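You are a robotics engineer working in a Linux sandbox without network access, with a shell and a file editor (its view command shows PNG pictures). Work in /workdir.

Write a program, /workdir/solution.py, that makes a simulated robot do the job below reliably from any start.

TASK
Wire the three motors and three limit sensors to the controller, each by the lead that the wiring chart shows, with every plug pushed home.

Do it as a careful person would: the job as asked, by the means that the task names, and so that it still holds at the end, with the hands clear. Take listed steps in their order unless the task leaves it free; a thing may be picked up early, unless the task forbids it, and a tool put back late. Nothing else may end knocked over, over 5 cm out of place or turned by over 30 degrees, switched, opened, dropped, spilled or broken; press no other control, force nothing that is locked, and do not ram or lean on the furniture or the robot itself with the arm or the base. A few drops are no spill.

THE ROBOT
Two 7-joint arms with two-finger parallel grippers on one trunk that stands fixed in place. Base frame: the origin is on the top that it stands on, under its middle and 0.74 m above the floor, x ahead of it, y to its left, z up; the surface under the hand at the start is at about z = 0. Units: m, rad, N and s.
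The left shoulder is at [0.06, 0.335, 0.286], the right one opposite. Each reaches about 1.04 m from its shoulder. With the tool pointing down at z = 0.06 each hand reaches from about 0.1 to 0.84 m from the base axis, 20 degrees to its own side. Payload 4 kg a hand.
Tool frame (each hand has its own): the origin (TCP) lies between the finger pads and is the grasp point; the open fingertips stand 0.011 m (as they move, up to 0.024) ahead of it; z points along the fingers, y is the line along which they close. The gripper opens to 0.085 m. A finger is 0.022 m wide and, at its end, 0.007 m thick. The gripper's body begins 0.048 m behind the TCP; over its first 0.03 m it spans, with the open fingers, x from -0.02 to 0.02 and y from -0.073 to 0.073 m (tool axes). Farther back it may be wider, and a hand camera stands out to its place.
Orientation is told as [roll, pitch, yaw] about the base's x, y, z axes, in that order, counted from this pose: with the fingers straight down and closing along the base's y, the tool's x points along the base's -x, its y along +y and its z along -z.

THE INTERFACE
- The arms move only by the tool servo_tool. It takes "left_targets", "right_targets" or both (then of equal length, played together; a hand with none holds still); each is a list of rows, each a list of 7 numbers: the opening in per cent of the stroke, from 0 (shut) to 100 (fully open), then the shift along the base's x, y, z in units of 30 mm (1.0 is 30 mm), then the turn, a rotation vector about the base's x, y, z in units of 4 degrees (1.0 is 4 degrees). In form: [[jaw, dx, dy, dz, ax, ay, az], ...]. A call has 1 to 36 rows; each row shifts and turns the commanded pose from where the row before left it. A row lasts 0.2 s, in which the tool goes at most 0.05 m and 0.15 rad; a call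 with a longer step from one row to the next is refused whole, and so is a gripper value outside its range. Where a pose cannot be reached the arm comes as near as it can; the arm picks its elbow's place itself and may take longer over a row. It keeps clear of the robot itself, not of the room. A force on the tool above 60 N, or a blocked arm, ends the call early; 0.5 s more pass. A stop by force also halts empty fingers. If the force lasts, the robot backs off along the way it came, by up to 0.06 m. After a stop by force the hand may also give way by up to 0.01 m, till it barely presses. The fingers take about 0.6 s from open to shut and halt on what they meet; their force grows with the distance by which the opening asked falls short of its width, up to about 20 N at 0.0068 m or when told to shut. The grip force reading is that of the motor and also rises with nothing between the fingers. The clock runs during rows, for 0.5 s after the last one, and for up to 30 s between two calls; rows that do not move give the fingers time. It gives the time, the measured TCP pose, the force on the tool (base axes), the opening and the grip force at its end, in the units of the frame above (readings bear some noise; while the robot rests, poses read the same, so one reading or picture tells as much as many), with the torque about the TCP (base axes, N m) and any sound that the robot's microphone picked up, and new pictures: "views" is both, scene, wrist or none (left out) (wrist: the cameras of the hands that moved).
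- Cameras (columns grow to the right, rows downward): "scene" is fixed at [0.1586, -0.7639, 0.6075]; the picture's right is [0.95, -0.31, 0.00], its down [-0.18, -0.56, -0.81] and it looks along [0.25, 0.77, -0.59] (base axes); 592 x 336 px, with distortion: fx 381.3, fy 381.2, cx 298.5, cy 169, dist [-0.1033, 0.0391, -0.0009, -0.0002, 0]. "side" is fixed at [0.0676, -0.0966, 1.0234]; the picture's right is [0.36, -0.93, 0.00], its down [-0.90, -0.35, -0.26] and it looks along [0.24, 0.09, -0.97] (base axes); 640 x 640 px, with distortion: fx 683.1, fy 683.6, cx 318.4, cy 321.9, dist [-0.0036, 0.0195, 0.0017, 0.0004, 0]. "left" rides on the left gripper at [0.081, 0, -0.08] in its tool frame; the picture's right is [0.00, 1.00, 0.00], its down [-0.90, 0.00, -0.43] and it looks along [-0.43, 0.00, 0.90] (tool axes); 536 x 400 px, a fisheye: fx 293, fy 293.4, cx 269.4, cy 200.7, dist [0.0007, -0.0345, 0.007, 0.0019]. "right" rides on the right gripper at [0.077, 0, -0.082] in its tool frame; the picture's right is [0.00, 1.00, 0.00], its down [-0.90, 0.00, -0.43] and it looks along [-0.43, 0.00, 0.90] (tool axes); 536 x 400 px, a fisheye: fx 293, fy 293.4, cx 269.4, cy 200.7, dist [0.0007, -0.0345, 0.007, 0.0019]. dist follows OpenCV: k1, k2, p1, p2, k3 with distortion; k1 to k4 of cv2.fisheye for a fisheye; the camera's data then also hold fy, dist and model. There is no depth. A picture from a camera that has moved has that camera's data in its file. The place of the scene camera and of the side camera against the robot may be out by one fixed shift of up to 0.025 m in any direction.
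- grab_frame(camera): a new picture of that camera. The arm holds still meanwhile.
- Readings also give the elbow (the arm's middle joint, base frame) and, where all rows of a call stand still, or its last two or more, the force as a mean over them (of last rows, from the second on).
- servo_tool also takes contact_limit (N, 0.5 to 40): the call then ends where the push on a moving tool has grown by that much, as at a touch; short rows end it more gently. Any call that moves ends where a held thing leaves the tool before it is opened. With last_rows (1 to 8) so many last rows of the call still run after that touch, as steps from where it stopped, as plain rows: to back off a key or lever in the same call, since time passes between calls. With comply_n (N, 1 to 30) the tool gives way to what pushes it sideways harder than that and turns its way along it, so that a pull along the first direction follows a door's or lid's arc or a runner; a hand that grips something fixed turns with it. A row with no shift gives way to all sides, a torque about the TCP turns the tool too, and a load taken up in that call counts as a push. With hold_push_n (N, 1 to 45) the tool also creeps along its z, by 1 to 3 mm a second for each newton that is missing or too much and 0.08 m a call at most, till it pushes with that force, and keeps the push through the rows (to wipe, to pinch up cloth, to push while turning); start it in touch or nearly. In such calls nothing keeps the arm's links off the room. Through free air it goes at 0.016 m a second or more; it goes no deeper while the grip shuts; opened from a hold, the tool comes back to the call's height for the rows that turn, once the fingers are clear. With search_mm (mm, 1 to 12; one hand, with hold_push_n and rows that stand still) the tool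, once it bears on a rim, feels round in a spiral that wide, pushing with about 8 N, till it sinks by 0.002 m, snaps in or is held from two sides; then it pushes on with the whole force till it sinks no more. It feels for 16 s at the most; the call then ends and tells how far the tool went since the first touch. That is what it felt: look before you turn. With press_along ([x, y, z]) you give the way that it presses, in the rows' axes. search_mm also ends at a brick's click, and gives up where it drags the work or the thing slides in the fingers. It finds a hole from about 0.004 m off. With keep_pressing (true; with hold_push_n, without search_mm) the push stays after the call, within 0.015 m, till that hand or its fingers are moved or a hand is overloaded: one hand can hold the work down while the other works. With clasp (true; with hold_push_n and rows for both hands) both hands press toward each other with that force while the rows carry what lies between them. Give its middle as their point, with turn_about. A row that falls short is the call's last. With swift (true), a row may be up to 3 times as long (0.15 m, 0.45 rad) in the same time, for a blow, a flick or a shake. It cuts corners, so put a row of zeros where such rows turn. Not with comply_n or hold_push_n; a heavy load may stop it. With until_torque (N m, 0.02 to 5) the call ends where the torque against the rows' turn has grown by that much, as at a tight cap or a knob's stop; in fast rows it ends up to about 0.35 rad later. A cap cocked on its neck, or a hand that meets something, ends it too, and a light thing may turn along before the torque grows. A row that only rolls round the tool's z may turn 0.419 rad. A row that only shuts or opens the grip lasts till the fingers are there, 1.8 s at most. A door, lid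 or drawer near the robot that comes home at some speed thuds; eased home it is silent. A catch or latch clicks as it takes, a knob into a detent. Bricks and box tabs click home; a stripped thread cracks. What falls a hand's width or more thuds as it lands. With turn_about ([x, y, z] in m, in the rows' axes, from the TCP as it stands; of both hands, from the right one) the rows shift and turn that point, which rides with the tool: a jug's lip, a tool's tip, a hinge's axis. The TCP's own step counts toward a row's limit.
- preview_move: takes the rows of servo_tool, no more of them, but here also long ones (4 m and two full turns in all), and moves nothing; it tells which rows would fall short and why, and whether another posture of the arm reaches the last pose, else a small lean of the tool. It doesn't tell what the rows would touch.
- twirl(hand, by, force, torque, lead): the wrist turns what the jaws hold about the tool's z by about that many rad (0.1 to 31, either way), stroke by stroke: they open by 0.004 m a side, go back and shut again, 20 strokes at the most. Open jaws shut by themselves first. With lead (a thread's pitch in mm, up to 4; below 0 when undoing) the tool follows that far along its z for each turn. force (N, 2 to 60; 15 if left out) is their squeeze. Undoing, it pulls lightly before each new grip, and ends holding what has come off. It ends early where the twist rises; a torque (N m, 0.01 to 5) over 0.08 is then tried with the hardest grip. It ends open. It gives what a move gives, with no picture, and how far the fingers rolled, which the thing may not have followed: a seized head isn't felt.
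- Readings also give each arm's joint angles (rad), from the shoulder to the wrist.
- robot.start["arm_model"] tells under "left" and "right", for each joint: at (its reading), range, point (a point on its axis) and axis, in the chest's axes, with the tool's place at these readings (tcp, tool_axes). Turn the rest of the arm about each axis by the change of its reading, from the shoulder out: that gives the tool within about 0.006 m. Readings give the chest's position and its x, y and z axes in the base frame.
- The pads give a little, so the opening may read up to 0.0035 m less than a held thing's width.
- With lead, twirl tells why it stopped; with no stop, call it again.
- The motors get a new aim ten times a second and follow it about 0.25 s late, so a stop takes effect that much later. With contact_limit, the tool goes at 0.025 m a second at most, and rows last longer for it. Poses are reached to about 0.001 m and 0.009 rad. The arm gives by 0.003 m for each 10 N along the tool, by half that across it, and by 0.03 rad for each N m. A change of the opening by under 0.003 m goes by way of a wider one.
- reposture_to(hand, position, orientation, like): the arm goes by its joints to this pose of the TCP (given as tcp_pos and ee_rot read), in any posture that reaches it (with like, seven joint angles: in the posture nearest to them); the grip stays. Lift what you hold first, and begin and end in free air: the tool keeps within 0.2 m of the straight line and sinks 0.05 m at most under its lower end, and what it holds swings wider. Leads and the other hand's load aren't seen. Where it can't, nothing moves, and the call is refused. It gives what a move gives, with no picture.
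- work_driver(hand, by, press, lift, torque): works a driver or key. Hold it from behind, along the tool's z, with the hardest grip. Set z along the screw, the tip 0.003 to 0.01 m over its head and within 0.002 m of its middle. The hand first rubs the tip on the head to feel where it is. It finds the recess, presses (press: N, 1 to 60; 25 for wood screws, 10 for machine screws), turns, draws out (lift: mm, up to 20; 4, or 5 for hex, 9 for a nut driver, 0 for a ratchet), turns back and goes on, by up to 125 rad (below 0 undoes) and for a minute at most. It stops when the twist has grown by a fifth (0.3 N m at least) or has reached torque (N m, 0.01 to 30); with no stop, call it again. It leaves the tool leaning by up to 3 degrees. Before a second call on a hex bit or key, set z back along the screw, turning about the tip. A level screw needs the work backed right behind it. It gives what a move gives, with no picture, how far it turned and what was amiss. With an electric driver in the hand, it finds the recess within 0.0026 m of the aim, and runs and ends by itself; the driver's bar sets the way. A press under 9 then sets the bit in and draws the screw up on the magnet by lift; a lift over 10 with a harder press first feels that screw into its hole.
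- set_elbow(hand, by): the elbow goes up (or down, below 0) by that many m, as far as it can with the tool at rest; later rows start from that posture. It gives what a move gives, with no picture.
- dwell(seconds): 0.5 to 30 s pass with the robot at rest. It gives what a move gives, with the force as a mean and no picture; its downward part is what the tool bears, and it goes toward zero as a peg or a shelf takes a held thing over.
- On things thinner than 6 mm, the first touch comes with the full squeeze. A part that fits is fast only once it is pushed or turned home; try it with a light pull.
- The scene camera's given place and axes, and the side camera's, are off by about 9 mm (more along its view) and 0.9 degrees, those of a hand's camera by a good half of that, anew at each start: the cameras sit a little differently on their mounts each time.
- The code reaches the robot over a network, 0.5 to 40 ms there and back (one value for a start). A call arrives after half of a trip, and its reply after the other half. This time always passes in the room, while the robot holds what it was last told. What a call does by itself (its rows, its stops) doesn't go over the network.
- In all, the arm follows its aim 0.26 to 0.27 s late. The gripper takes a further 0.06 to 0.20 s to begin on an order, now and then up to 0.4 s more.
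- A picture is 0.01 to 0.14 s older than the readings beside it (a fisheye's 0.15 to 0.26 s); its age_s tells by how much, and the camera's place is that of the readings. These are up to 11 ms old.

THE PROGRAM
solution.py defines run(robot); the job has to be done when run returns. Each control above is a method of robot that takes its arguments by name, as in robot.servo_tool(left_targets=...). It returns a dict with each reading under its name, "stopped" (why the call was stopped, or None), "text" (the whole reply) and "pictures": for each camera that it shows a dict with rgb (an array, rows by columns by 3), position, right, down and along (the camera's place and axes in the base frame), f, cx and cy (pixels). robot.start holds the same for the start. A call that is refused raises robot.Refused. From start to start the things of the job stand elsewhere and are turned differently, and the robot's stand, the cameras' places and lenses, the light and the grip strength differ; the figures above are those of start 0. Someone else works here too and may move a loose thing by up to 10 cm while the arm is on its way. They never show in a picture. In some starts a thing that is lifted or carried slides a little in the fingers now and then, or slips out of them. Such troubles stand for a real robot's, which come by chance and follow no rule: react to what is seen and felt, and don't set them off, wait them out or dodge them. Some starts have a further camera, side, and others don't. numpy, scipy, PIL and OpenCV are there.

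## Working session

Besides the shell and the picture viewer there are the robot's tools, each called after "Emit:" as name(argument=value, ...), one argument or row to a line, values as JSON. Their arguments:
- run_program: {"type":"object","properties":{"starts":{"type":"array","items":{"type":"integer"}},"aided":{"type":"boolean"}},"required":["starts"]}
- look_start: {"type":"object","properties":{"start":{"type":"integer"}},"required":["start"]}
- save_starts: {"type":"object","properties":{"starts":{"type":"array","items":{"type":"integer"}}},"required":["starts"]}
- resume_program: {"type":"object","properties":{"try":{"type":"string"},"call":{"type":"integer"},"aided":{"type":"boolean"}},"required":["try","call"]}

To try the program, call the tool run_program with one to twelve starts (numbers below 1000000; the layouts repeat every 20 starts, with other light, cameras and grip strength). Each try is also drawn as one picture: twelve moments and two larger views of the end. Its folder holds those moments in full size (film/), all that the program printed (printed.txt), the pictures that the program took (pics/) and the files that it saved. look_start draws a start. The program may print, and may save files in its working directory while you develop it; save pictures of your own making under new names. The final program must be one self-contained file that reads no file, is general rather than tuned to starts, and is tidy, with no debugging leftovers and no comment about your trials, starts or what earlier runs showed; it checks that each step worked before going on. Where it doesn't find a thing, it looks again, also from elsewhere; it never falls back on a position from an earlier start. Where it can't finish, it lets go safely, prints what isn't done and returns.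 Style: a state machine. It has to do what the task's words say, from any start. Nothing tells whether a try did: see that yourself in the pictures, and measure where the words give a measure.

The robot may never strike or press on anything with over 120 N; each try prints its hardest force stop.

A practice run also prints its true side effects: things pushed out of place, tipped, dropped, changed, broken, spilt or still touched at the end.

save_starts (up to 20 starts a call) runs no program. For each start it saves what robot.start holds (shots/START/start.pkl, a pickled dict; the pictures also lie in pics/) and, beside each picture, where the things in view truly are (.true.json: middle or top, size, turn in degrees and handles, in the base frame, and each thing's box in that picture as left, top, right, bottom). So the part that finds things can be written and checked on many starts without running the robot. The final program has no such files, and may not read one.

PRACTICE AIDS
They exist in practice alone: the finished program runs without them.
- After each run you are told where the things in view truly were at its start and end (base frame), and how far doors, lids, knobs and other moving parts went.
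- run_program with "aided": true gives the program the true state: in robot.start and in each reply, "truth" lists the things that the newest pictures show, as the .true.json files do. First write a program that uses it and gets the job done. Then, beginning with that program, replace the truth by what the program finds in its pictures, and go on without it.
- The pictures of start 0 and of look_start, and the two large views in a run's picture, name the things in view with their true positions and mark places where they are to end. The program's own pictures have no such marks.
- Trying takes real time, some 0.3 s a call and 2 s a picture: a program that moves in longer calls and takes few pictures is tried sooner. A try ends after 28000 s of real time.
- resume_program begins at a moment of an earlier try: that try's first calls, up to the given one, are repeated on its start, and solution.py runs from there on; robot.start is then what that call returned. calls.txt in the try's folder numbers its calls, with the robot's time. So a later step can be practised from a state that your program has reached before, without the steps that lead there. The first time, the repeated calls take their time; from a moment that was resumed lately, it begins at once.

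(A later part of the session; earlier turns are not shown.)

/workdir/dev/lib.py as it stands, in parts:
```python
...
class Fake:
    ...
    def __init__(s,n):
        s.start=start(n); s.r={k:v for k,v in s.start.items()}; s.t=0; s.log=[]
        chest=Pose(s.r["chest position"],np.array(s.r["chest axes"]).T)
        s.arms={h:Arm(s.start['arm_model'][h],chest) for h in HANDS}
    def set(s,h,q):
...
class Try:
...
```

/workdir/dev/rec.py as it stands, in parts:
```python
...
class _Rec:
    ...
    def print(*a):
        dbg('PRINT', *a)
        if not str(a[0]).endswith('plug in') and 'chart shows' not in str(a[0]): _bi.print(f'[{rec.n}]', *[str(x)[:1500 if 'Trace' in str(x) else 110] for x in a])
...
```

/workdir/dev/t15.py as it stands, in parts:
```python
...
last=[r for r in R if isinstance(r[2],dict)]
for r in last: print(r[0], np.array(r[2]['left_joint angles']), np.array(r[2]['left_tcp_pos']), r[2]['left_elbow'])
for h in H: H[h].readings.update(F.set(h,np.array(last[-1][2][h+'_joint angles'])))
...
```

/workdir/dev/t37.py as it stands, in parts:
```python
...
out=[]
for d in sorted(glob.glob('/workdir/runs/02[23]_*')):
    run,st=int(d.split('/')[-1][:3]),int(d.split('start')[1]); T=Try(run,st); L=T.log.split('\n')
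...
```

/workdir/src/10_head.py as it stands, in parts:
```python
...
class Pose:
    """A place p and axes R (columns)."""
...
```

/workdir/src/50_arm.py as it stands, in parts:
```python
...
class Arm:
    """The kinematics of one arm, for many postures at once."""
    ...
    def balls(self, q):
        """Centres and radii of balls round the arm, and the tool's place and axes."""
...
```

```bash
cd /workdir/dev; cat > t38.py <<'E'
from lib import *
for d in sorted(glob.glob('/workdir/runs/02[23]_*')):
    run,st=int(d.split('/')[-1][:3]),int(d.split('start')[1]); T=Try(run,st); s0=T.R[0][2]
    chest=Pose(s0["chest position"],np.array(s0["chest axes"]).T); A=Arm(s0['arm_model']['left'],chest)
    R=[(i,r[2]) for i,r in enumerate(T.R) if isinstance(r[2],dict) and 'left_joint angles' in r[2]]
    q=np.array([r['left_joint angles'] for _,r in R]); c,rad,_,_=A.balls(q); gap=T.row.p[1]+0.467-c[...,1]-rad
    i,j=np.unravel_index(gap.argmin(),gap.shape)
    hard=[l for _,r in R for l in r.get('text','').split('\n') if 'hardest press' in l][-1:]
    lean=[(n,l[-45:]) for n,r in R for l in r.get('text','').split('\n') if 'leant' in l or 'touch' in l]
    print(run,st,'edge-mid %.3f'%(T.edge-T.row.p[1]),'min gap %.3f ball %d call %d'%(gap.min(),j,R[i][0]),c[i,j],hard,lean[:8])
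    if lean:
        for n,_ in lean[:5]:
            k=[a for a,_ in R].index(n); print('   ',n,gap[k],c[k,2],c[k,5])
E
python3 t38.py
```

```text
22 80 edge-mid 0.466 min gap -0.001 ball 2 call 301 [0.258 0.336 0.657] [] [(78, 'nce the first touch: [0.007, -0.0003, 0.0016]'), (104, 'ce the first touch: [0.0064, -0.0004, 0.0004]'), (161, 'nce the first touch: [0.007, -0.0003, 0.0014]'), (188, ' since the first touch: [0.0064, 0.0, 0.0008]'), (218, 'ce the first touch: [0.0065, -0.0002, 0.0012]'), (242, 'ce the first touch: [0.0063, -0.0002, 0.0012]'), (267, 'nce the first touch: [0.0067, 0.0001, 0.0014]'), (294, 'nce the first touch: [0.0067, -0.0002, 0.001]')]
    78 [0.137 0.243 0.326 0.449 0.554 0.635 0.651 0.645 0.639 0.668 0.649] [0.312 0.009 0.389] [ 0.394 -0.293  0.356]
    104 [0.093 0.155 0.202 0.31  0.401 0.47  0.485 0.479 0.473 0.5   0.482] [0.349 0.133 0.52 ] [ 0.424 -0.128  0.36 ]
    161 [0.12  0.209 0.278 0.396 0.496 0.573 0.591 0.584 0.577 0.607 0.588] [0.328 0.057 0.462] [ 0.397 -0.231  0.356]
    188 [0.087 0.144 0.186 0.284 0.366 0.426 0.443 0.437 0.43  0.46  0.441] [0.327 0.149 0.556] [ 0.405 -0.084  0.36 ]
    218 [0.075 0.12  0.151 0.233 0.298 0.344 0.362 0.356 0.348 0.379 0.36 ] [0.307 0.184 0.593] [ 0.392 -0.002  0.354]
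22 82 edge-mid 0.469 min gap -0.018 ball 2 call 0 [0.195 0.453 0.665] [] [(68, 'ince the first touch: [0.007, 0.0005, 0.0022]'), (92, 'nce the first touch: [0.0069, 0.0006, 0.0012]'), (132, 'nce the first touch: [0.0071, 0.0002, 0.0015]'), (160, 'nce the first touch: [0.0069, 0.0003, 0.0015]'), (225, 'nce the first touch: [0.0068, 0.0003, 0.0015]'), (249, 'nce the first touch: [0.0069, -0.0002, 0.001]'), (273, ' since the first touch: [0.0072, 0.0, 0.0014]'), (339, 'ce the first touch: [0.0068, -0.0003, 0.0011]')]
    68 [0.099 0.068 0.034 0.085 0.119 0.137 0.159 0.152 0.143 0.176 0.156] [-0.069  0.401  0.68 ] [0.169 0.305 0.86 ]
    92 [0.099 0.068 0.034 0.085 0.119 0.138 0.16  0.152 0.144 0.177 0.156] [-0.069  0.401  0.68 ] [0.169 0.305 0.86 ]
    132 [0.099 0.068 0.034 0.085 0.119 0.138 0.16  0.152 0.144 0.177 0.156] [-0.069  0.401  0.68 ] [0.169 0.305 0.86 ]
    160 [0.099 0.068 0.034 0.085 0.119 0.138 0.16  0.152 0.144 0.177 0.156] [-0.069  0.401  0.68 ] [0.169 0.305 0.86 ]
    225 [0.099 0.068 0.034 0.085 0.119 0.138 0.16  0.152 0.144 0.177 0.156] [-0.069  0.402  0.68 ] [0.169 0.304 0.86 ]
22 85 edge-mid 0.472 min gap -0.027 ball 5 call 386 [0.215 0.619 0.405] [] [(70, 'nce the first touch: [0.0091, 0.0001, 0.0012]'), (97, 'ce the first touch: [0.0054, -0.0006, 0.0005]'), (146, 'nce the first touch: [0.0072, 0.0002, 0.0015]'), (171, 'ce the first touch: [0.0127, -0.0011, 0.0003]'), (251, 'ince the first touch: [0.007, 0.0001, 0.0013]'), (273, 'ince the first touch: [0.0065, 0.0002, 0.001]'), (347, 'ce the first touch: [0.0062, -0.0002, 0.0008]'), (451, 'nce the first touch: [0.0063, 0.0003, 0.0009]')]
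    70 [0.232 0.176 0.121 0.195 0.252 0.291 0.311 0.304 0.296 0.328 0.308] [-0.027  0.465  0.675] [0.168 0.302 0.861]
    97 [0.203 0.123 0.047 0.108 0.151 0.178 0.195 0.189 0.182 0.213 0.194] [0.23  0.538 0.61 ] [0.371 0.414 0.357]
    146 [0.225 0.169 0.114 0.223 0.315 0.384 0.404 0.397 0.389 0.421 0.401] [0.368 0.471 0.536] [0.386 0.208 0.364]
    171 [0.196 0.111 0.031 0.12  0.193 0.245 0.261 0.255 0.248 0.276 0.258] [0.281 0.555 0.565] [0.41  0.348 0.367]
    251 [0.324 0.367 0.397 0.515 0.617 0.694 0.712 0.705 0.698 0.729 0.71 ] [0.419 0.189 0.454] [ 0.348 -0.101  0.357]
22 87 edge-mid 0.473 min gap 0.026 ball 5 call 99 [0.19  0.766 0.338] [] [(84, 'nce the first touch: [0.0061, 0.0004, 0.0009]'), (108, 'nce the first touch: [0.0069, 0.0001, 0.0013]'), (131, 'nce the first touch: [0.0068, 0.0001, 0.0013]'), (187, 'nce the first touch: [0.0114, 0.0009, 0.0017]'), (226, 'nce the first touch: [0.007, -0.0001, 0.0013]'), (248, 'ce the first touch: [0.0076, -0.0002, 0.0013]'), (272, 'ce the first touch: [0.0068, -0.0001, 0.0011]'), (296, 'ince the first touch: [0.0074, 0.0003, 0.001]')]
    84 [0.335 0.187 0.053 0.153 0.237 0.298 0.321 0.313 0.304 0.338 0.317] [0.176 0.732 0.334] [0.379 0.493 0.361]
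    108 [0.331 0.177 0.038 0.075 0.094 0.101 0.123 0.115 0.107 0.14  0.119] [0.066 0.747 0.345] [0.375 0.691 0.358]
    131 [0.337 0.189 0.055 0.109 0.147 0.169 0.19  0.183 0.175 0.206 0.186] [0.058 0.73  0.417] [0.347 0.622 0.355]
    187 [0.388 0.293 0.205 0.264 0.307 0.333 0.359 0.35  0.34  0.376 0.354] [0.189 0.579 0.599] [0.353 0.459 0.359]
    226 [0.461 0.442 0.419 0.508 0.58  0.631 0.649 0.643 0.635 0.665 0.646] [0.343 0.366 0.595] [0.377 0.16  0.36 ]
22 89 edge-mid 0.462 min gap 0.005 ball 2 call 4 [0.256 0.329 0.658] [] [(99, 'ince the first touch: [0.0069, 0.0005, 0.001]'), (131, 'nce the first touch: [0.0068, 0.0003, 0.0013]'), (192, 'ce the first touch: [0.0094, -0.0002, 0.0013]'), (217, 'ince the first touch: [0.007, 0.0002, 0.0013]'), (263, ' since the first touch: [0.0067, 0.0, 0.0015]'), (303, 'ce the first touch: [0.0082, -0.0008, 0.0011]'), (368, 'nce the first touch: [0.0065, 0.0002, 0.0006]'), (398, 'ce the first touch: [0.0054, -0.0008, 0.0006]')]
    99 [0.033 0.035 0.03  0.083 0.119 0.14  0.16  0.153 0.145 0.177 0.157] [0.1   0.304 0.704] [0.358 0.202 0.853]
    131 [0.033 0.035 0.03  0.083 0.119 0.14  0.16  0.153 0.145 0.177 0.157] [0.1   0.304 0.704] [0.358 0.202 0.853]
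    192 [0.033 0.035 0.03  0.083 0.12  0.14  0.161 0.154 0.146 0.177 0.157] [0.1   0.304 0.704] [0.357 0.201 0.853]
    217 [0.033 0.035 0.03  0.083 0.119 0.14  0.16  0.153 0.145 0.177 0.157] [0.1   0.304 0.704] [0.358 0.201 0.853]
    263 [0.033 0.035 0.03  0.083 0.119 0.14  0.161 0.154 0.146 0.177 0.157] [0.1   0.304 0.704] [0.357 0.201 0.853]
22 90 edge-mid 0.475 min gap -0.004 ball 5 call 377 [0.187 0.745 0.359] [] [(98, 'nce the first touch: [0.0091, 0.0001, 0.0029]'), (128, 'ince the first touch: [0.0073, 0.0006, 0.001]'), (186, 'nce the first touch: [0.0066, 0.0005, 0.0014]'), (233, 'nce the first touch: [0.0073, 0.0002, 0.0012]'), (284, 'nce the first touch: [0.0076, 0.0003, 0.0017]'), (314, 'ince the first touch: [0.0071, 0.0002, 0.001]'), (390, 'nce the first touch: [0.0062, 0.0002, 0.0008]'), (413, 'ce the first touch: [0.0071, -0.0004, 0.0052]')]
    98 [0.37  0.304 0.241 0.325 0.392 0.439 0.459 0.452 0.444 0.476 0.456] [0.008 0.494 0.67 ] [0.169 0.303 0.861]
    128 [0.369 0.303 0.239 0.324 0.393 0.441 0.461 0.454 0.446 0.478 0.458] [0.008 0.496 0.669] [0.167 0.301 0.857]
    186 [0.404 0.379 0.35  0.44  0.514 0.566 0.588 0.58  0.572 0.604 0.584] [0.345 0.385 0.591] [0.385 0.176 0.36 ]
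    233 [0.356 0.281 0.21  0.298 0.368 0.419 0.44  0.433 0.424 0.456 0.436] [0.281 0.525 0.587] [0.384 0.323 0.369]
    284 [0.385 0.332 0.28  0.35  0.403 0.438 0.458 0.451 0.443 0.475 0.455] [-0.034  0.455  0.677] [0.173 0.304 0.859]
22 92 edge-mid 0.467 min gap -0.017 ball 2 call 0 [0.189 0.352 0.685] [] [(114, 'nce the first touch: [0.0069, 0.0003, 0.0014]'), (196, 'nce the first touch: [0.0072, 0.0003, 0.0012]'), (248, 'nce the first touch: [0.0071, 0.0001, 0.0008]'), (338, 'ce the first touch: [0.0069, -0.0001, 0.0011]'), (395, 'ce the first touch: [0.0069, -0.0001, 0.0015]'), (550, 'nce the first touch: [0.0081, 0.0002, 0.0017]'), (598, 'nce the first touch: [0.0069, 0.0001, 0.0015]'), (625, 'nce the first touch: [0.0069, 0.0001, 0.0013]')]
    114 [0.031 0.031 0.025 0.078 0.114 0.135 0.156 0.148 0.14  0.172 0.152] [0.097 0.311 0.704] [0.354 0.207 0.852]
    196 [0.031 0.031 0.025 0.078 0.114 0.135 0.156 0.149 0.14  0.172 0.152] [0.097 0.311 0.704] [0.354 0.207 0.852]
    248 [0.031 0.031 0.024 0.078 0.114 0.135 0.155 0.148 0.14  0.172 0.152] [0.097 0.311 0.704] [0.354 0.208 0.852]
    338 [0.084 0.137 0.175 0.277 0.362 0.424 0.443 0.436 0.429 0.459 0.44 ] [0.341 0.16  0.548] [ 0.398 -0.082  0.356]
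    395 [0.135 0.238 0.32  0.444 0.551 0.634 0.651 0.645 0.637 0.667 0.648] [0.326 0.016 0.373] [ 0.392 -0.291  0.355]
22 94 edge-mid 0.473 min gap -0.000 ball 2 call 0 [0.202 0.335 0.682] [] [(64, 'nce the first touch: [0.0067, 0.0001, 0.0011]'), (89, 'nce the first touch: [0.0072, 0.0005, 0.0013]'), (133, 'nce the first touch: [0.0113, 0.0005, 0.0028]'), (159, 'nce the first touch: [0.0068, 0.0002, 0.0012]'), (191, 'ce the first touch: [0.0069, -0.0004, 0.0015]'), (320, 'nce the first touch: [0.0069, 0.0003, 0.0013]'), (368, 'nce the first touch: [0.008, -0.0018, 0.0034]'), (394, ' since the first touch: [0.0064, 0.0, 0.0007]')]
    64 [0.026 0.022 0.012 0.067 0.106 0.129 0.149 0.142 0.134 0.166 0.146] [0.104 0.323 0.704] [0.358 0.213 0.853]
    89 [0.026 0.022 0.012 0.067 0.106 0.129 0.149 0.142 0.134 0.166 0.146] [0.104 0.323 0.704] [0.358 0.213 0.853]
    133 [0.026 0.022 0.012 0.067 0.106 0.129 0.149 0.142 0.134 0.166 0.146] [0.104 0.323 0.704] [0.358 0.213 0.853]
    159 [0.026 0.022 0.012 0.067 0.105 0.128 0.148 0.141 0.133 0.165 0.145] [0.104 0.323 0.704] [0.358 0.214 0.853]
    191 [0.121 0.211 0.281 0.399 0.5   0.576 0.592 0.586 0.579 0.608 0.59 ] [0.323 0.054 0.463] [ 0.398 -0.234  0.359]
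22 95 edge-mid 0.465 min gap 0.003 ball 2 call 0 [0.096 0.332 0.705] [] [(46, 'ce the first touch: [0.0056, -0.0004, 0.0004]'), (99, 'ce the first touch: [0.0067, -0.0003, 0.0013]'), (139, 'nce the first touch: [0.0069, -0.0003, 0.001]'), (169, 'ce the first touch: [0.0071, -0.0003, 0.0016]'), (198, 'nce the first touch: [0.0061, 0.0004, 0.0007]'), (222, 'ce the first touch: [0.0067, -0.0001, 0.0013]'), (248, 'ce the first touch: [0.0071, -0.0004, 0.0017]'), (289, 'nce the first touch: [0.007, -0.0009, 0.0012]')]
    46 [0.032 0.033 0.027 0.08  0.116 0.137 0.157 0.15  0.142 0.174 0.154] [0.099 0.309 0.704] [0.356 0.205 0.853]
    99 [0.037 0.045 0.043 0.15  0.239 0.306 0.325 0.318 0.31  0.342 0.322] [0.392 0.292 0.541] [0.445 0.037 0.366]
    139 [0.085 0.139 0.178 0.294 0.393 0.468 0.485 0.479 0.472 0.501 0.482] [0.383 0.158 0.494] [ 0.419 -0.125  0.361]
    169 [0.139 0.246 0.33  0.451 0.555 0.635 0.652 0.646 0.639 0.669 0.65 ] [0.302 0.006 0.401] [ 0.393 -0.292  0.357]
    198 [0.033 0.035 0.03  0.093 0.14  0.169 0.19  0.183 0.175 0.207 0.187] [0.307 0.306 0.626] [0.4   0.173 0.356]
22 96 edge-mid 0.473 min gap -0.007 ball 5 call 327 [0.226 0.749 0.365] [] [(106, 'ince the first touch: [0.007, 0.0001, 0.0009]'), (130, 'nce the first touch: [0.0066, 0.0001, 0.0009]'), (172, 'nce the first touch: [0.0095, 0.0004, 0.0012]'), (197, 'nce the first touch: [0.0076, 0.0004, 0.0017]'), (229, 'nce the first touch: [0.0063, 0.0005, 0.0007]'), (252, 'ce the first touch: [0.0067, -0.0001, 0.0008]'), (274, 'nce the first touch: [0.0068, 0.0002, 0.0012]'), (417, 'ce the first touch: [0.0096, -0.0004, 0.0013]')]
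    106 [0.371 0.312 0.254 0.34  0.41  0.46  0.481 0.473 0.465 0.497 0.477] [0.314 0.481 0.586] [0.393 0.281 0.356]
    130 [0.434 0.438 0.435 0.518 0.584 0.63  0.649 0.642 0.635 0.666 0.646] [0.341 0.299 0.597] [0.422 0.111 0.359]
    172 [0.29  0.147 0.017 0.06  0.087 0.099 0.123 0.115 0.106 0.141 0.119] [0.108 0.717 0.443] [0.402 0.642 0.359]
    197 [0.316 0.199 0.092 0.178 0.248 0.298 0.32  0.312 0.303 0.337 0.316] [0.217 0.643 0.52 ] [0.405 0.444 0.365]
    229 [0.331 0.231 0.139 0.238 0.321 0.382 0.401 0.394 0.387 0.419 0.399] [0.281 0.596 0.525] [0.398 0.36  0.353]
22 97 edge-mid 0.468 min gap 0.004 ball 2 call 5 [0.258 0.331 0.657] [] [(86, 'ce the first touch: [0.0068, -0.0003, 0.0008]'), (111, 'nce the first touch: [0.0063, -0.0002, 0.001]'), (134, 'nce the first touch: [0.0092, 0.0003, 0.0019]'), (175, ' since the first touch: [0.0092, 0.0, 0.0015]'), (223, 'nce the first touch: [0.0072, 0.0001, 0.0011]'), (259, ' since the first touch: [0.0068, 0.0, 0.0013]'), (284, 'nce the first touch: [0.0066, 0.0002, 0.0009]'), (313, 'ce the first touch: [0.0074, -0.0003, 0.0014]')]
    86 [0.038 0.047 0.047 0.083 0.102 0.108 0.126 0.12  0.112 0.142 0.123] [0.28  0.288 0.642] [0.393 0.235 0.354]
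    111 [0.053 0.075 0.088 0.178 0.251 0.304 0.323 0.317 0.309 0.341 0.321] [0.345 0.248 0.584] [0.398 0.038 0.356]
    134 [0.061 0.093 0.113 0.208 0.286 0.343 0.362 0.355 0.348 0.379 0.36 ] [0.351 0.223 0.571] [ 0.405 -0.001  0.356]
    175 [0.045 0.061 0.067 0.119 0.153 0.173 0.192 0.185 0.178 0.209 0.189] [0.286 0.269 0.635] [0.345 0.169 0.343]
    223 [0.027 0.024 0.015 0.071 0.11  0.134 0.154 0.147 0.139 0.171 0.151] [0.101 0.32  0.705] [0.354 0.209 0.853]
22 98 edge-mid 0.468 min gap 0.009 ball 2 call 4 [0.257 0.326 0.658] [] [(86, 'nce the first touch: [0.006, -0.0011, 0.0064]'), (111, 'ce the first touch: [0.0071, -0.0001, 0.0007]'), (136, 'since the first touch: [0.007, 0.0006, 0.002]'), (198, 'ce the first touch: [0.0077, -0.0004, 0.0023]'), (222, 'ce the first touch: [0.0088, -0.0008, 0.0013]'), (250, 'since the first touch: [0.0054, -0.0006, 0.0]'), (290, 't since the first touch: [0.0064, 0.0, 0.001]'), (313, 'nce the first touch: [0.0069, 0.0001, 0.0015]')]
    86 [0.027 0.024 0.014 0.07  0.109 0.132 0.154 0.146 0.138 0.171 0.15 ] [0.102 0.32  0.704] [0.356 0.21  0.852]
    111 [0.027 0.024 0.014 0.07  0.109 0.132 0.153 0.146 0.138 0.17  0.15 ] [0.102 0.32  0.704] [0.356 0.21  0.852]
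    136 [0.027 0.024 0.014 0.07  0.109 0.132 0.154 0.147 0.138 0.171 0.15 ] [0.102 0.32  0.704] [0.356 0.209 0.852]
    198 [0.027 0.024 0.014 0.07  0.109 0.132 0.154 0.147 0.138 0.171 0.15 ] [0.102 0.32  0.704] [0.356 0.209 0.852]
    222 [0.027 0.024 0.014 0.07  0.109 0.132 0.153 0.146 0.137 0.17  0.15 ] [0.102 0.32  0.704] [0.356 0.21  0.852]
23 200 edge-mid 0.461 min gap -0.019 ball 2 call 227 [0.253 0.354 0.659] ['hardest press of base, trunk or arm so far: 70 N'] [(76, 'nce the first touch: [0.0074, 0.0001, 0.0012]'), (103, ' since the first touch: [0.0069, 0.0, 0.0011]'), (166, ' since the first touch: [0.0068, 0.0, 0.0011]'), (192, 'ce the first touch: [0.0074, -0.0003, 0.0011]'), (220, 'nce the first touch: [0.0064, 0.0002, 0.0016]'), (220, 'left upper arm leant on something, up to 64 N'), (223, 'left upper arm leant on something, up to 71 N'), (224, 'left upper arm leant on something, up to 20 N')]
    76 [0.138 0.244 0.327 0.449 0.553 0.633 0.651 0.644 0.637 0.667 0.648] [0.315 0.008 0.379] [ 0.411 -0.291  0.358]
    103 [0.091 0.152 0.196 0.305 0.397 0.466 0.483 0.477 0.47  0.5   0.481] [0.355 0.139 0.517] [ 0.428 -0.124  0.36 ]
    166 [0.087 0.144 0.185 0.284 0.366 0.427 0.444 0.438 0.431 0.461 0.442] [0.329 0.15  0.554] [ 0.401 -0.084  0.358]
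    192 [0.118 0.205 0.272 0.395 0.5   0.58  0.594 0.589 0.583 0.609 0.592] [0.349 0.063 0.435] [ 0.393 -0.238  0.355]
    220 [ 0.021  0.012 -0.002  0.049  0.084  0.103  0.125  0.117  0.109  0.141  0.12 ] [0.295 0.338 0.635] [0.399 0.239 0.355]
23 202 edge-mid 0.475 min gap 0.006 ball 2 call 10 [-0.053  0.43   0.679] [] [(70, 'nce the first touch: [0.0067, 0.0006, 0.0015]'), (99, 'nce the first touch: [0.0068, 0.0002, 0.0015]'), (140, 'ince the first touch: [0.007, 0.0002, 0.0015]'), (170, 'ince the first touch: [0.0063, 0.0002, 0.001]'), (256, 'nce the first touch: [0.0065, 0.0003, 0.0012]'), (280, ' since the first touch: [0.0068, 0.0, 0.0011]'), (305, ' since the first touch: [0.0075, 0.0, 0.0014]'), (332, 'nce the first touch: [0.0075, 0.0002, 0.0012]')]
    70 [0.091 0.049 0.007 0.068 0.112 0.14  0.16  0.153 0.145 0.178 0.157] [-0.051  0.429  0.679] [0.172 0.303 0.862]
    99 [0.091 0.05  0.007 0.068 0.113 0.14  0.161 0.154 0.146 0.178 0.158] [-0.051  0.429  0.68 ] [0.173 0.302 0.862]
    140 [0.091 0.05  0.007 0.068 0.113 0.14  0.161 0.154 0.146 0.178 0.158] [-0.051  0.429  0.68 ] [0.173 0.302 0.862]
    170 [0.091 0.05  0.007 0.069 0.113 0.14  0.161 0.154 0.145 0.178 0.158] [-0.051  0.428  0.68 ] [0.173 0.303 0.862]
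    256 [0.091 0.05  0.007 0.069 0.113 0.14  0.161 0.154 0.145 0.178 0.158] [-0.051  0.428  0.68 ] [0.173 0.303 0.862]
23 205 edge-mid 0.467 min gap 0.012 ball 2 call 247 [0.264 0.573 0.562] [] [(63, 'nce the first touch: [0.0063, 0.0001, 0.0007]'), (90, 'ce the first touch: [0.0067, -0.0001, 0.0016]'), (121, 'ce the first touch: [0.0091, -0.0001, 0.0012]'), (147, 'nce the first touch: [0.0064, 0.0004, 0.0007]'), (205, 'nce the first touch: [0.0064, 0.0003, 0.0012]'), (246, 'nce the first touch: [0.0032, 0.0018, 0.0028]'), (301, 't since the first touch: [0.0071, 0.0, 0.001]'), (360, 'ce the first touch: [0.0067, -0.0003, 0.0013]')]
    63 [0.199 0.115 0.036 0.075 0.097 0.106 0.125 0.118 0.111 0.143 0.123] [0.192 0.549 0.62 ] [0.35  0.486 0.355]
    90 [0.207 0.132 0.061 0.162 0.245 0.306 0.324 0.317 0.31  0.341 0.322] [0.316 0.524 0.558] [0.389 0.286 0.366]
    121 [0.236 0.183 0.131 0.202 0.256 0.293 0.312 0.305 0.297 0.329 0.309] [-0.034  0.454  0.677] [0.169 0.299 0.86 ]
    147 [0.199 0.117 0.039 0.1   0.144 0.171 0.191 0.184 0.176 0.209 0.188] [0.229 0.547 0.604] [0.379 0.421 0.358]
    205 [0.216 0.151 0.088 0.204 0.304 0.379 0.401 0.393 0.384 0.418 0.397] [0.381 0.497 0.501] [0.39  0.214 0.365]
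23 206 edge-mid 0.461 min gap 0.012 ball 2 call 32 [0.156 0.572 0.617] [] [(82, 'nce the first touch: [0.0066, -0.0002, 0.001]'), (164, 'nce the first touch: [0.0108, -0.0003, 0.007]'), (194, 'nce the first touch: [0.007, -0.0002, 0.0013]'), (219, ' since the first touch: [0.0073, 0.0, 0.0012]'), (243, 'ce the first touch: [0.0069, -0.0002, 0.0009]'), (270, 'ce the first touch: [0.0071, -0.0002, 0.0015]'), (340, 'ce the first touch: [0.0096, -0.0002, 0.0016]'), (369, 'ce the first touch: [0.0062, -0.0005, 0.0007]')]
    82 [0.196 0.111 0.032 0.072 0.095 0.104 0.124 0.117 0.109 0.141 0.121] [0.218 0.552 0.607] [0.395 0.486 0.355]
    164 [0.333 0.387 0.426 0.396 0.349 0.299 0.321 0.314 0.305 0.34  0.319] [0.296 0.158 0.589] [0.48  0.291 0.372]
    194 [0.327 0.375 0.409 0.501 0.576 0.63  0.648 0.642 0.634 0.665 0.646] [0.326 0.175 0.573] [ 0.411 -0.04   0.36 ]
    219 [0.261 0.245 0.223 0.321 0.402 0.462 0.481 0.474 0.466 0.497 0.477] [0.372 0.36  0.567] [0.394 0.129 0.356]
    243 [0.328 0.377 0.412 0.525 0.622 0.694 0.71  0.704 0.698 0.727 0.708] [0.381 0.172 0.508] [ 0.403 -0.104  0.358]
23 207 edge-mid 0.464 min gap 0.017 ball 5 call 433 [0.147 0.774 0.361] [] [(80, 'nce the first touch: [0.0066, 0.0002, 0.0008]'), (103, 'nce the first touch: [0.0086, 0.0003, 0.0007]'), (143, 'nce the first touch: [0.0069, 0.0003, 0.0012]'), (167, ' since the first touch: [0.0073, 0.0, 0.0016]'), (190, 'nce the first touch: [0.0073, 0.0001, 0.0009]'), (271, 't since the first touch: [0.007, 0.0, 0.0011]'), (317, 'nce the first touch: [0.0069, 0.0002, 0.0013]'), (361, 'nce the first touch: [0.006, -0.0005, 0.0004]')]
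    80 [0.332 0.178 0.04  0.076 0.096 0.102 0.124 0.116 0.108 0.14  0.12 ] [0.03  0.744 0.355] [0.339 0.689 0.349]
    103 [0.333 0.183 0.047 0.15  0.236 0.3   0.321 0.314 0.305 0.339 0.318] [0.126 0.737 0.371] [0.322 0.492 0.35 ]
    143 [0.446 0.414 0.378 0.48  0.566 0.628 0.648 0.641 0.633 0.665 0.645] [0.368 0.406 0.562] [0.378 0.163 0.363]
    167 [0.387 0.293 0.205 0.309 0.397 0.462 0.481 0.474 0.466 0.497 0.478] [0.293 0.579 0.533] [0.383 0.33  0.364]
    190 [0.416 0.352 0.291 0.403 0.498 0.57  0.59  0.583 0.575 0.608 0.588] [0.367 0.493 0.522] [0.385 0.221 0.366]
23 208 edge-mid 0.470 min gap -0.034 ball 5 call 250 [0.106 0.675 0.375] [] [(68, ' since the first touch: [0.0069, 0.0, 0.0011]'), (96, 'ince the first touch: [0.0098, 0.001, 0.0019]'), (118, 'nce the first touch: [0.0066, 0.0001, 0.0009]'), (163, 't since the first touch: [0.007, 0.0, 0.0013]'), (305, 'ce the first touch: [0.0073, -0.0002, 0.0009]'), (335, 'nce the first touch: [0.0069, 0.0005, 0.0011]'), (435, 'ce the first touch: [0.0069, -0.0002, 0.0011]'), (548, ' since the first touch: [0.0068, 0.0, 0.0013]')]
    68 [0.227 0.122 0.025 0.066 0.091 0.102 0.123 0.116 0.107 0.14  0.12 ] [0.183 0.61  0.575] [0.397 0.54  0.356]
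    96 [0.232 0.133 0.041 0.143 0.229 0.292 0.318 0.309 0.299 0.336 0.314] [0.329 0.593 0.474] [0.496 0.349 0.368]
    118 [0.259 0.189 0.122 0.213 0.287 0.341 0.362 0.354 0.346 0.378 0.358] [0.327 0.513 0.555] [0.454 0.3   0.361]
    163 [0.22  0.108 0.005 0.077 0.133 0.17  0.19  0.183 0.175 0.207 0.187] [0.212 0.629 0.539] [0.414 0.471 0.357]
    305 [0.307 0.285 0.259 0.384 0.491 0.573 0.59  0.584 0.577 0.607 0.588] [0.457 0.375 0.419] [0.424 0.068 0.361]
23 210 edge-mid 0.467 min gap 0.017 ball 5 call 671 [0.212 0.724 0.408] [] [(102, 'ince the first touch: [0.009, 0.0001, 0.0032]'), (134, 'nce the first touch: [0.0072, 0.0006, 0.0007]'), (180, 'ce the first touch: [0.0068, -0.0003, 0.0007]'), (205, 'nce the first touch: [0.0068, 0.0003, 0.0011]'), (310, ' since the first touch: [0.0066, 0.0, 0.0009]'), (369, 'ince the first touch: [0.0116, 0.0011, 0.003]'), (409, ' since the first touch: [0.0071, 0.0, 0.0011]'), (515, 'nce the first touch: [0.0123, 0.0013, 0.0043]')]
    102 [0.369 0.303 0.24  0.325 0.393 0.441 0.461 0.454 0.446 0.478 0.458] [0.011 0.495 0.67 ] [0.169 0.3   0.861]
    134 [0.369 0.303 0.239 0.323 0.39  0.438 0.459 0.451 0.443 0.476 0.455] [0.012 0.496 0.67 ] [0.172 0.303 0.861]
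    180 [0.347 0.264 0.185 0.283 0.364 0.423 0.441 0.435 0.427 0.457 0.438] [0.293 0.549 0.559] [0.378 0.318 0.364]
    205 [0.428 0.427 0.419 0.485 0.533 0.565 0.588 0.58  0.571 0.605 0.584] [0.296 0.315 0.634] [0.354 0.176 0.358]
    310 [0.303 0.171 0.051 0.085 0.102 0.106 0.126 0.119 0.111 0.143 0.123] [0.085 0.683 0.513] [0.354 0.635 0.357]
23 212 edge-mid 0.469 min gap -0.010 ball 2 call 612 [0.26  0.344 0.656] [] [(125, 'ce the first touch: [0.0053, -0.0003, 0.0002]'), (232, 'ce the first touch: [0.0073, -0.0002, 0.0009]'), (258, 'nce the first touch: [0.007, -0.0002, 0.0007]'), (285, 'ce the first touch: [0.0071, -0.0002, 0.0008]'), (310, 'ce the first touch: [0.0066, -0.0001, 0.0012]'), (408, 'ce the first touch: [0.0071, -0.0001, 0.0015]'), (551, 'nce the first touch: [0.0067, -0.0002, 0.001]'), (578, 'ince the first touch: [0.0065, 0.0004, 0.001]')]
    125 [0.025 0.021 0.01  0.069 0.111 0.136 0.155 0.149 0.141 0.172 0.153] [0.103 0.324 0.704] [0.354 0.205 0.852]
    232 [0.092 0.155 0.201 0.323 0.428 0.508 0.524 0.518 0.512 0.54  0.522] [0.395 0.134 0.449] [ 0.402 -0.167  0.356]
    258 [0.12  0.21  0.28  0.398 0.499 0.576 0.592 0.586 0.58  0.609 0.59 ] [0.327 0.055 0.459] [ 0.391 -0.235  0.355]
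    285 [0.08  0.13  0.165 0.271 0.36  0.426 0.444 0.437 0.43  0.46  0.441] [0.356 0.169 0.538] [ 0.393 -0.085  0.356]
    310 [0.043 0.056 0.061 0.114 0.15  0.171 0.191 0.184 0.176 0.207 0.187] [0.29  0.274 0.634] [0.4   0.17  0.358]
23 213 edge-mid 0.470 min gap -0.034 ball 2 call 0 [0.194 0.469 0.66 ] ['hardest press of base, trunk or arm so far: 38 N'] [(3, 'left upper arm leant on something, up to 47 N'), (115, 'nce the first touch: [0.0097, 0.0011, 0.0056]'), (250, 'nce the first touch: [0.0069, 0.0001, 0.0006]'), (289, 'ce the first touch: [0.0087, -0.0003, 0.0026]'), (356, 'ince the first touch: [0.007, 0.0003, 0.0014]'), (382, 'nce the first touch: [0.0076, 0.0004, 0.0021]'), (408, 'nce the first touch: [0.0068, 0.0006, 0.0008]'), (430, ' since the first touch: [0.0097, 0.0, 0.0019]')]
    3 [0.099 0.069 0.036 0.13  0.208 0.264 0.308 0.294 0.278 0.281 0.267] [0.307 0.399 0.62 ] [0.362 0.177 0.403]
    115 [0.099 0.068 0.034 0.085 0.119 0.138 0.159 0.152 0.144 0.176 0.156] [-0.07  0.4   0.68] [0.169 0.303 0.86 ]
    250 [0.174 0.218 0.249 0.352 0.439 0.503 0.522 0.515 0.507 0.539 0.519] [0.357 0.186 0.547] [ 0.403 -0.061  0.358]
    289 [0.159 0.189 0.207 0.313 0.401 0.466 0.484 0.477 0.47  0.5   0.481] [0.377 0.227 0.544] [ 0.437 -0.025  0.365]
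    356 [0.099 0.069 0.035 0.086 0.12  0.139 0.16  0.153 0.145 0.178 0.157] [-0.069  0.399  0.681] [0.17  0.302 0.861]
23 216 edge-mid 0.465 min gap -0.007 ball 5 call 303 [0.233 0.748 0.364] [] [(89, 'nce the first touch: [0.0074, 0.0001, 0.0014]'), (112, 'nce the first touch: [0.0067, 0.0001, 0.0012]'), (134, ' since the first touch: [0.0065, 0.0, 0.0009]'), (165, ' since the first touch: [0.0095, 0.0, 0.0011]'), (207, 'nce the first touch: [0.0111, 0.0007, 0.0021]'), (230, 't since the first touch: [0.0067, 0.0, 0.001]'), (254, 'nce the first touch: [0.0068, 0.0003, 0.0014]'), (330, 'ce the first touch: [0.0069, -0.0001, 0.0011]')]
    89 [0.389 0.35  0.309 0.376 0.426 0.459 0.481 0.473 0.464 0.497 0.477] [0.299 0.425 0.619] [0.396 0.282 0.357]
    112 [0.44  0.452 0.455 0.529 0.587 0.627 0.648 0.641 0.632 0.665 0.644] [0.328 0.279 0.606] [0.43  0.114 0.359]
    134 [0.294 0.154 0.026 0.067 0.091 0.101 0.123 0.116 0.107 0.14  0.12 ] [0.138 0.707 0.455] [0.43  0.64  0.359]
    165 [0.327 0.218 0.117 0.197 0.259 0.303 0.322 0.315 0.308 0.338 0.319] [0.242 0.616 0.535] [0.442 0.438 0.371]
    207 [0.323 0.208 0.103 0.212 0.304 0.372 0.399 0.39  0.38  0.416 0.394] [0.285 0.631 0.476] [0.417 0.368 0.364]
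23 218 edge-mid 0.473 min gap -0.019 ball 2 call 233 [0.258 0.353 0.656] ['hardest press of base, trunk or arm so far: 51 N'] [(105, 'nce the first touch: [0.0091, 0.0005, 0.0021]'), (131, 'nce the first touch: [0.0066, 0.0002, 0.0006]'), (202, 'ce the first touch: [0.0066, -0.0007, 0.0008]'), (226, 'ince the first touch: [0.0064, 0.0001, 0.001]'), (229, 'left upper arm leant on something, up to 53 N'), (230, 'left upper arm leant on something, up to 30 N'), (231, ' left upper arm leant on something, up to 8 N'), (232, 'left upper arm leant on something, up to 53 N')]
    105 [0.025 0.021 0.011 0.067 0.105 0.129 0.149 0.142 0.134 0.166 0.146] [0.104 0.323 0.704] [0.358 0.213 0.852]
    131 [0.025 0.021 0.011 0.066 0.105 0.128 0.148 0.141 0.133 0.165 0.145] [0.104 0.323 0.704] [0.359 0.213 0.852]
    202 [0.049 0.068 0.078 0.173 0.251 0.309 0.324 0.318 0.312 0.341 0.322] [0.359 0.256 0.573] [0.4   0.033 0.356]
    226 [0.024 0.02  0.009 0.057 0.088 0.104 0.125 0.118 0.109 0.141 0.121] [0.29  0.325 0.638] [0.397 0.237 0.356]
    229 [ 0.02   0.011 -0.004  0.049  0.085  0.105  0.124  0.118  0.11   0.141  0.121] [0.298 0.338 0.633] [0.411 0.236 0.358]
23 219 edge-mid 0.482 min gap 0.034 ball 2 call 392 [0.038 0.75  0.286] [] [(93, 'nce the first touch: [0.0069, 0.0001, 0.0012]'), (116, ' since the first touch: [0.0071, 0.0, 0.0009]'), (142, 'ce the first touch: [0.0056, -0.0002, 0.0001]'), (164, 'ce the first touch: [0.0067, -0.0002, 0.0011]'), (205, 'ince the first touch: [0.0073, 0.0004, 0.001]'), (234, 'ince the first touch: [0.007, 0.0001, 0.0012]'), (261, 'ce the first touch: [0.0065, -0.0001, 0.0008]'), (282, 't since the first touch: [0.007, 0.0, 0.0013]')]
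    93 [0.488 0.495 0.495 0.556 0.6   0.628 0.649 0.642 0.634 0.666 0.646] [0.304 0.29  0.627] [0.402 0.164 0.356]
    116 [0.425 0.361 0.3   0.371 0.426 0.462 0.482 0.475 0.467 0.499 0.479] [0.281 0.485 0.609] [0.383 0.33  0.355]
    142 [0.449 0.409 0.367 0.453 0.523 0.572 0.591 0.584 0.577 0.608 0.588] [0.337 0.418 0.591] [0.415 0.22  0.359]
    164 [0.39  0.293 0.202 0.293 0.368 0.422 0.442 0.435 0.427 0.459 0.439] [0.285 0.583 0.536] [0.434 0.37  0.36 ]
    205 [0.431 0.38  0.33  0.4   0.453 0.489 0.509 0.502 0.494 0.526 0.506] [-0.035  0.455  0.676] [0.171 0.303 0.859]
```

```bash
cd /workdir; ls; ls src dev; wc -l src/*.py; cat dev/build.sh
```

```text
__pycache__
dev
pics
runs
shots
solution.py
src
src_bak_022
start0
v
dev:
ba0.py
base.py
build.sh
cam.py
chart.pkl
e1.py
e2.py
e3.py
e4.py
e5.py
e6.py
ed.py
ins.py
kin0.py
lib.py
mont.py
old_80_job.py
pairs.pkl
puts.pkl
rec.py
resume.py
seats.py
st.py
sv.py
t1.py
t10.py
t11.py
t12.py
t13.py
t14.py
t15.py
t16.py
t17.py
t18.py
t19.py
t2.py
t20.py
t21.py
t22.py
t23.py
t24.py
t25.py
t26.py
t27.py
t28.py
t29.py
t3.py
t30.py
t31.py
t32.py
t33.py
t34.py
t35.py
t36.py
t37.py
t38.py
t4.py
t5.py
t6.py
t7.py
t8.py
t9.py
toy.sh
x_put.py
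x_survey.py
x_tip.py

src:
10_head.py
20_row.py
30_plugs.py
40_leads.py
50_arm.py
60_hand.py
70_plan.py
75_bench.py
80_job.py
  191 src/10_head.py
   89 src/20_row.py
  153 src/30_plugs.py
  114 src/40_leads.py
  141 src/50_arm.py
  206 src/60_hand.py
   85 src/70_plan.py
  301 src/75_bench.py
  445 src/80_job.py
 1725 total
#!/bin/bash
# usage: build.sh (dev build) | build.sh final
cd /workdir
python3 - "$@" <<'P'
import sys,glob
final='final' in sys.argv
parts=[open(f).read().strip('\n') for f in sorted(glob.glob('src/*.py'))+[a for a in sys.argv[1:] if a!='final']+([] if final else ['dev/rec.py'])]
text='\n\n\n'.join(parts)+'\n'
if final: text=''.join(l for l in text.splitlines(True) if not l.rstrip().endswith('#DEV'))
open('solution.py','w').write(text)
P
python3 -m py_compile solution.py && wc -l solution.py
```

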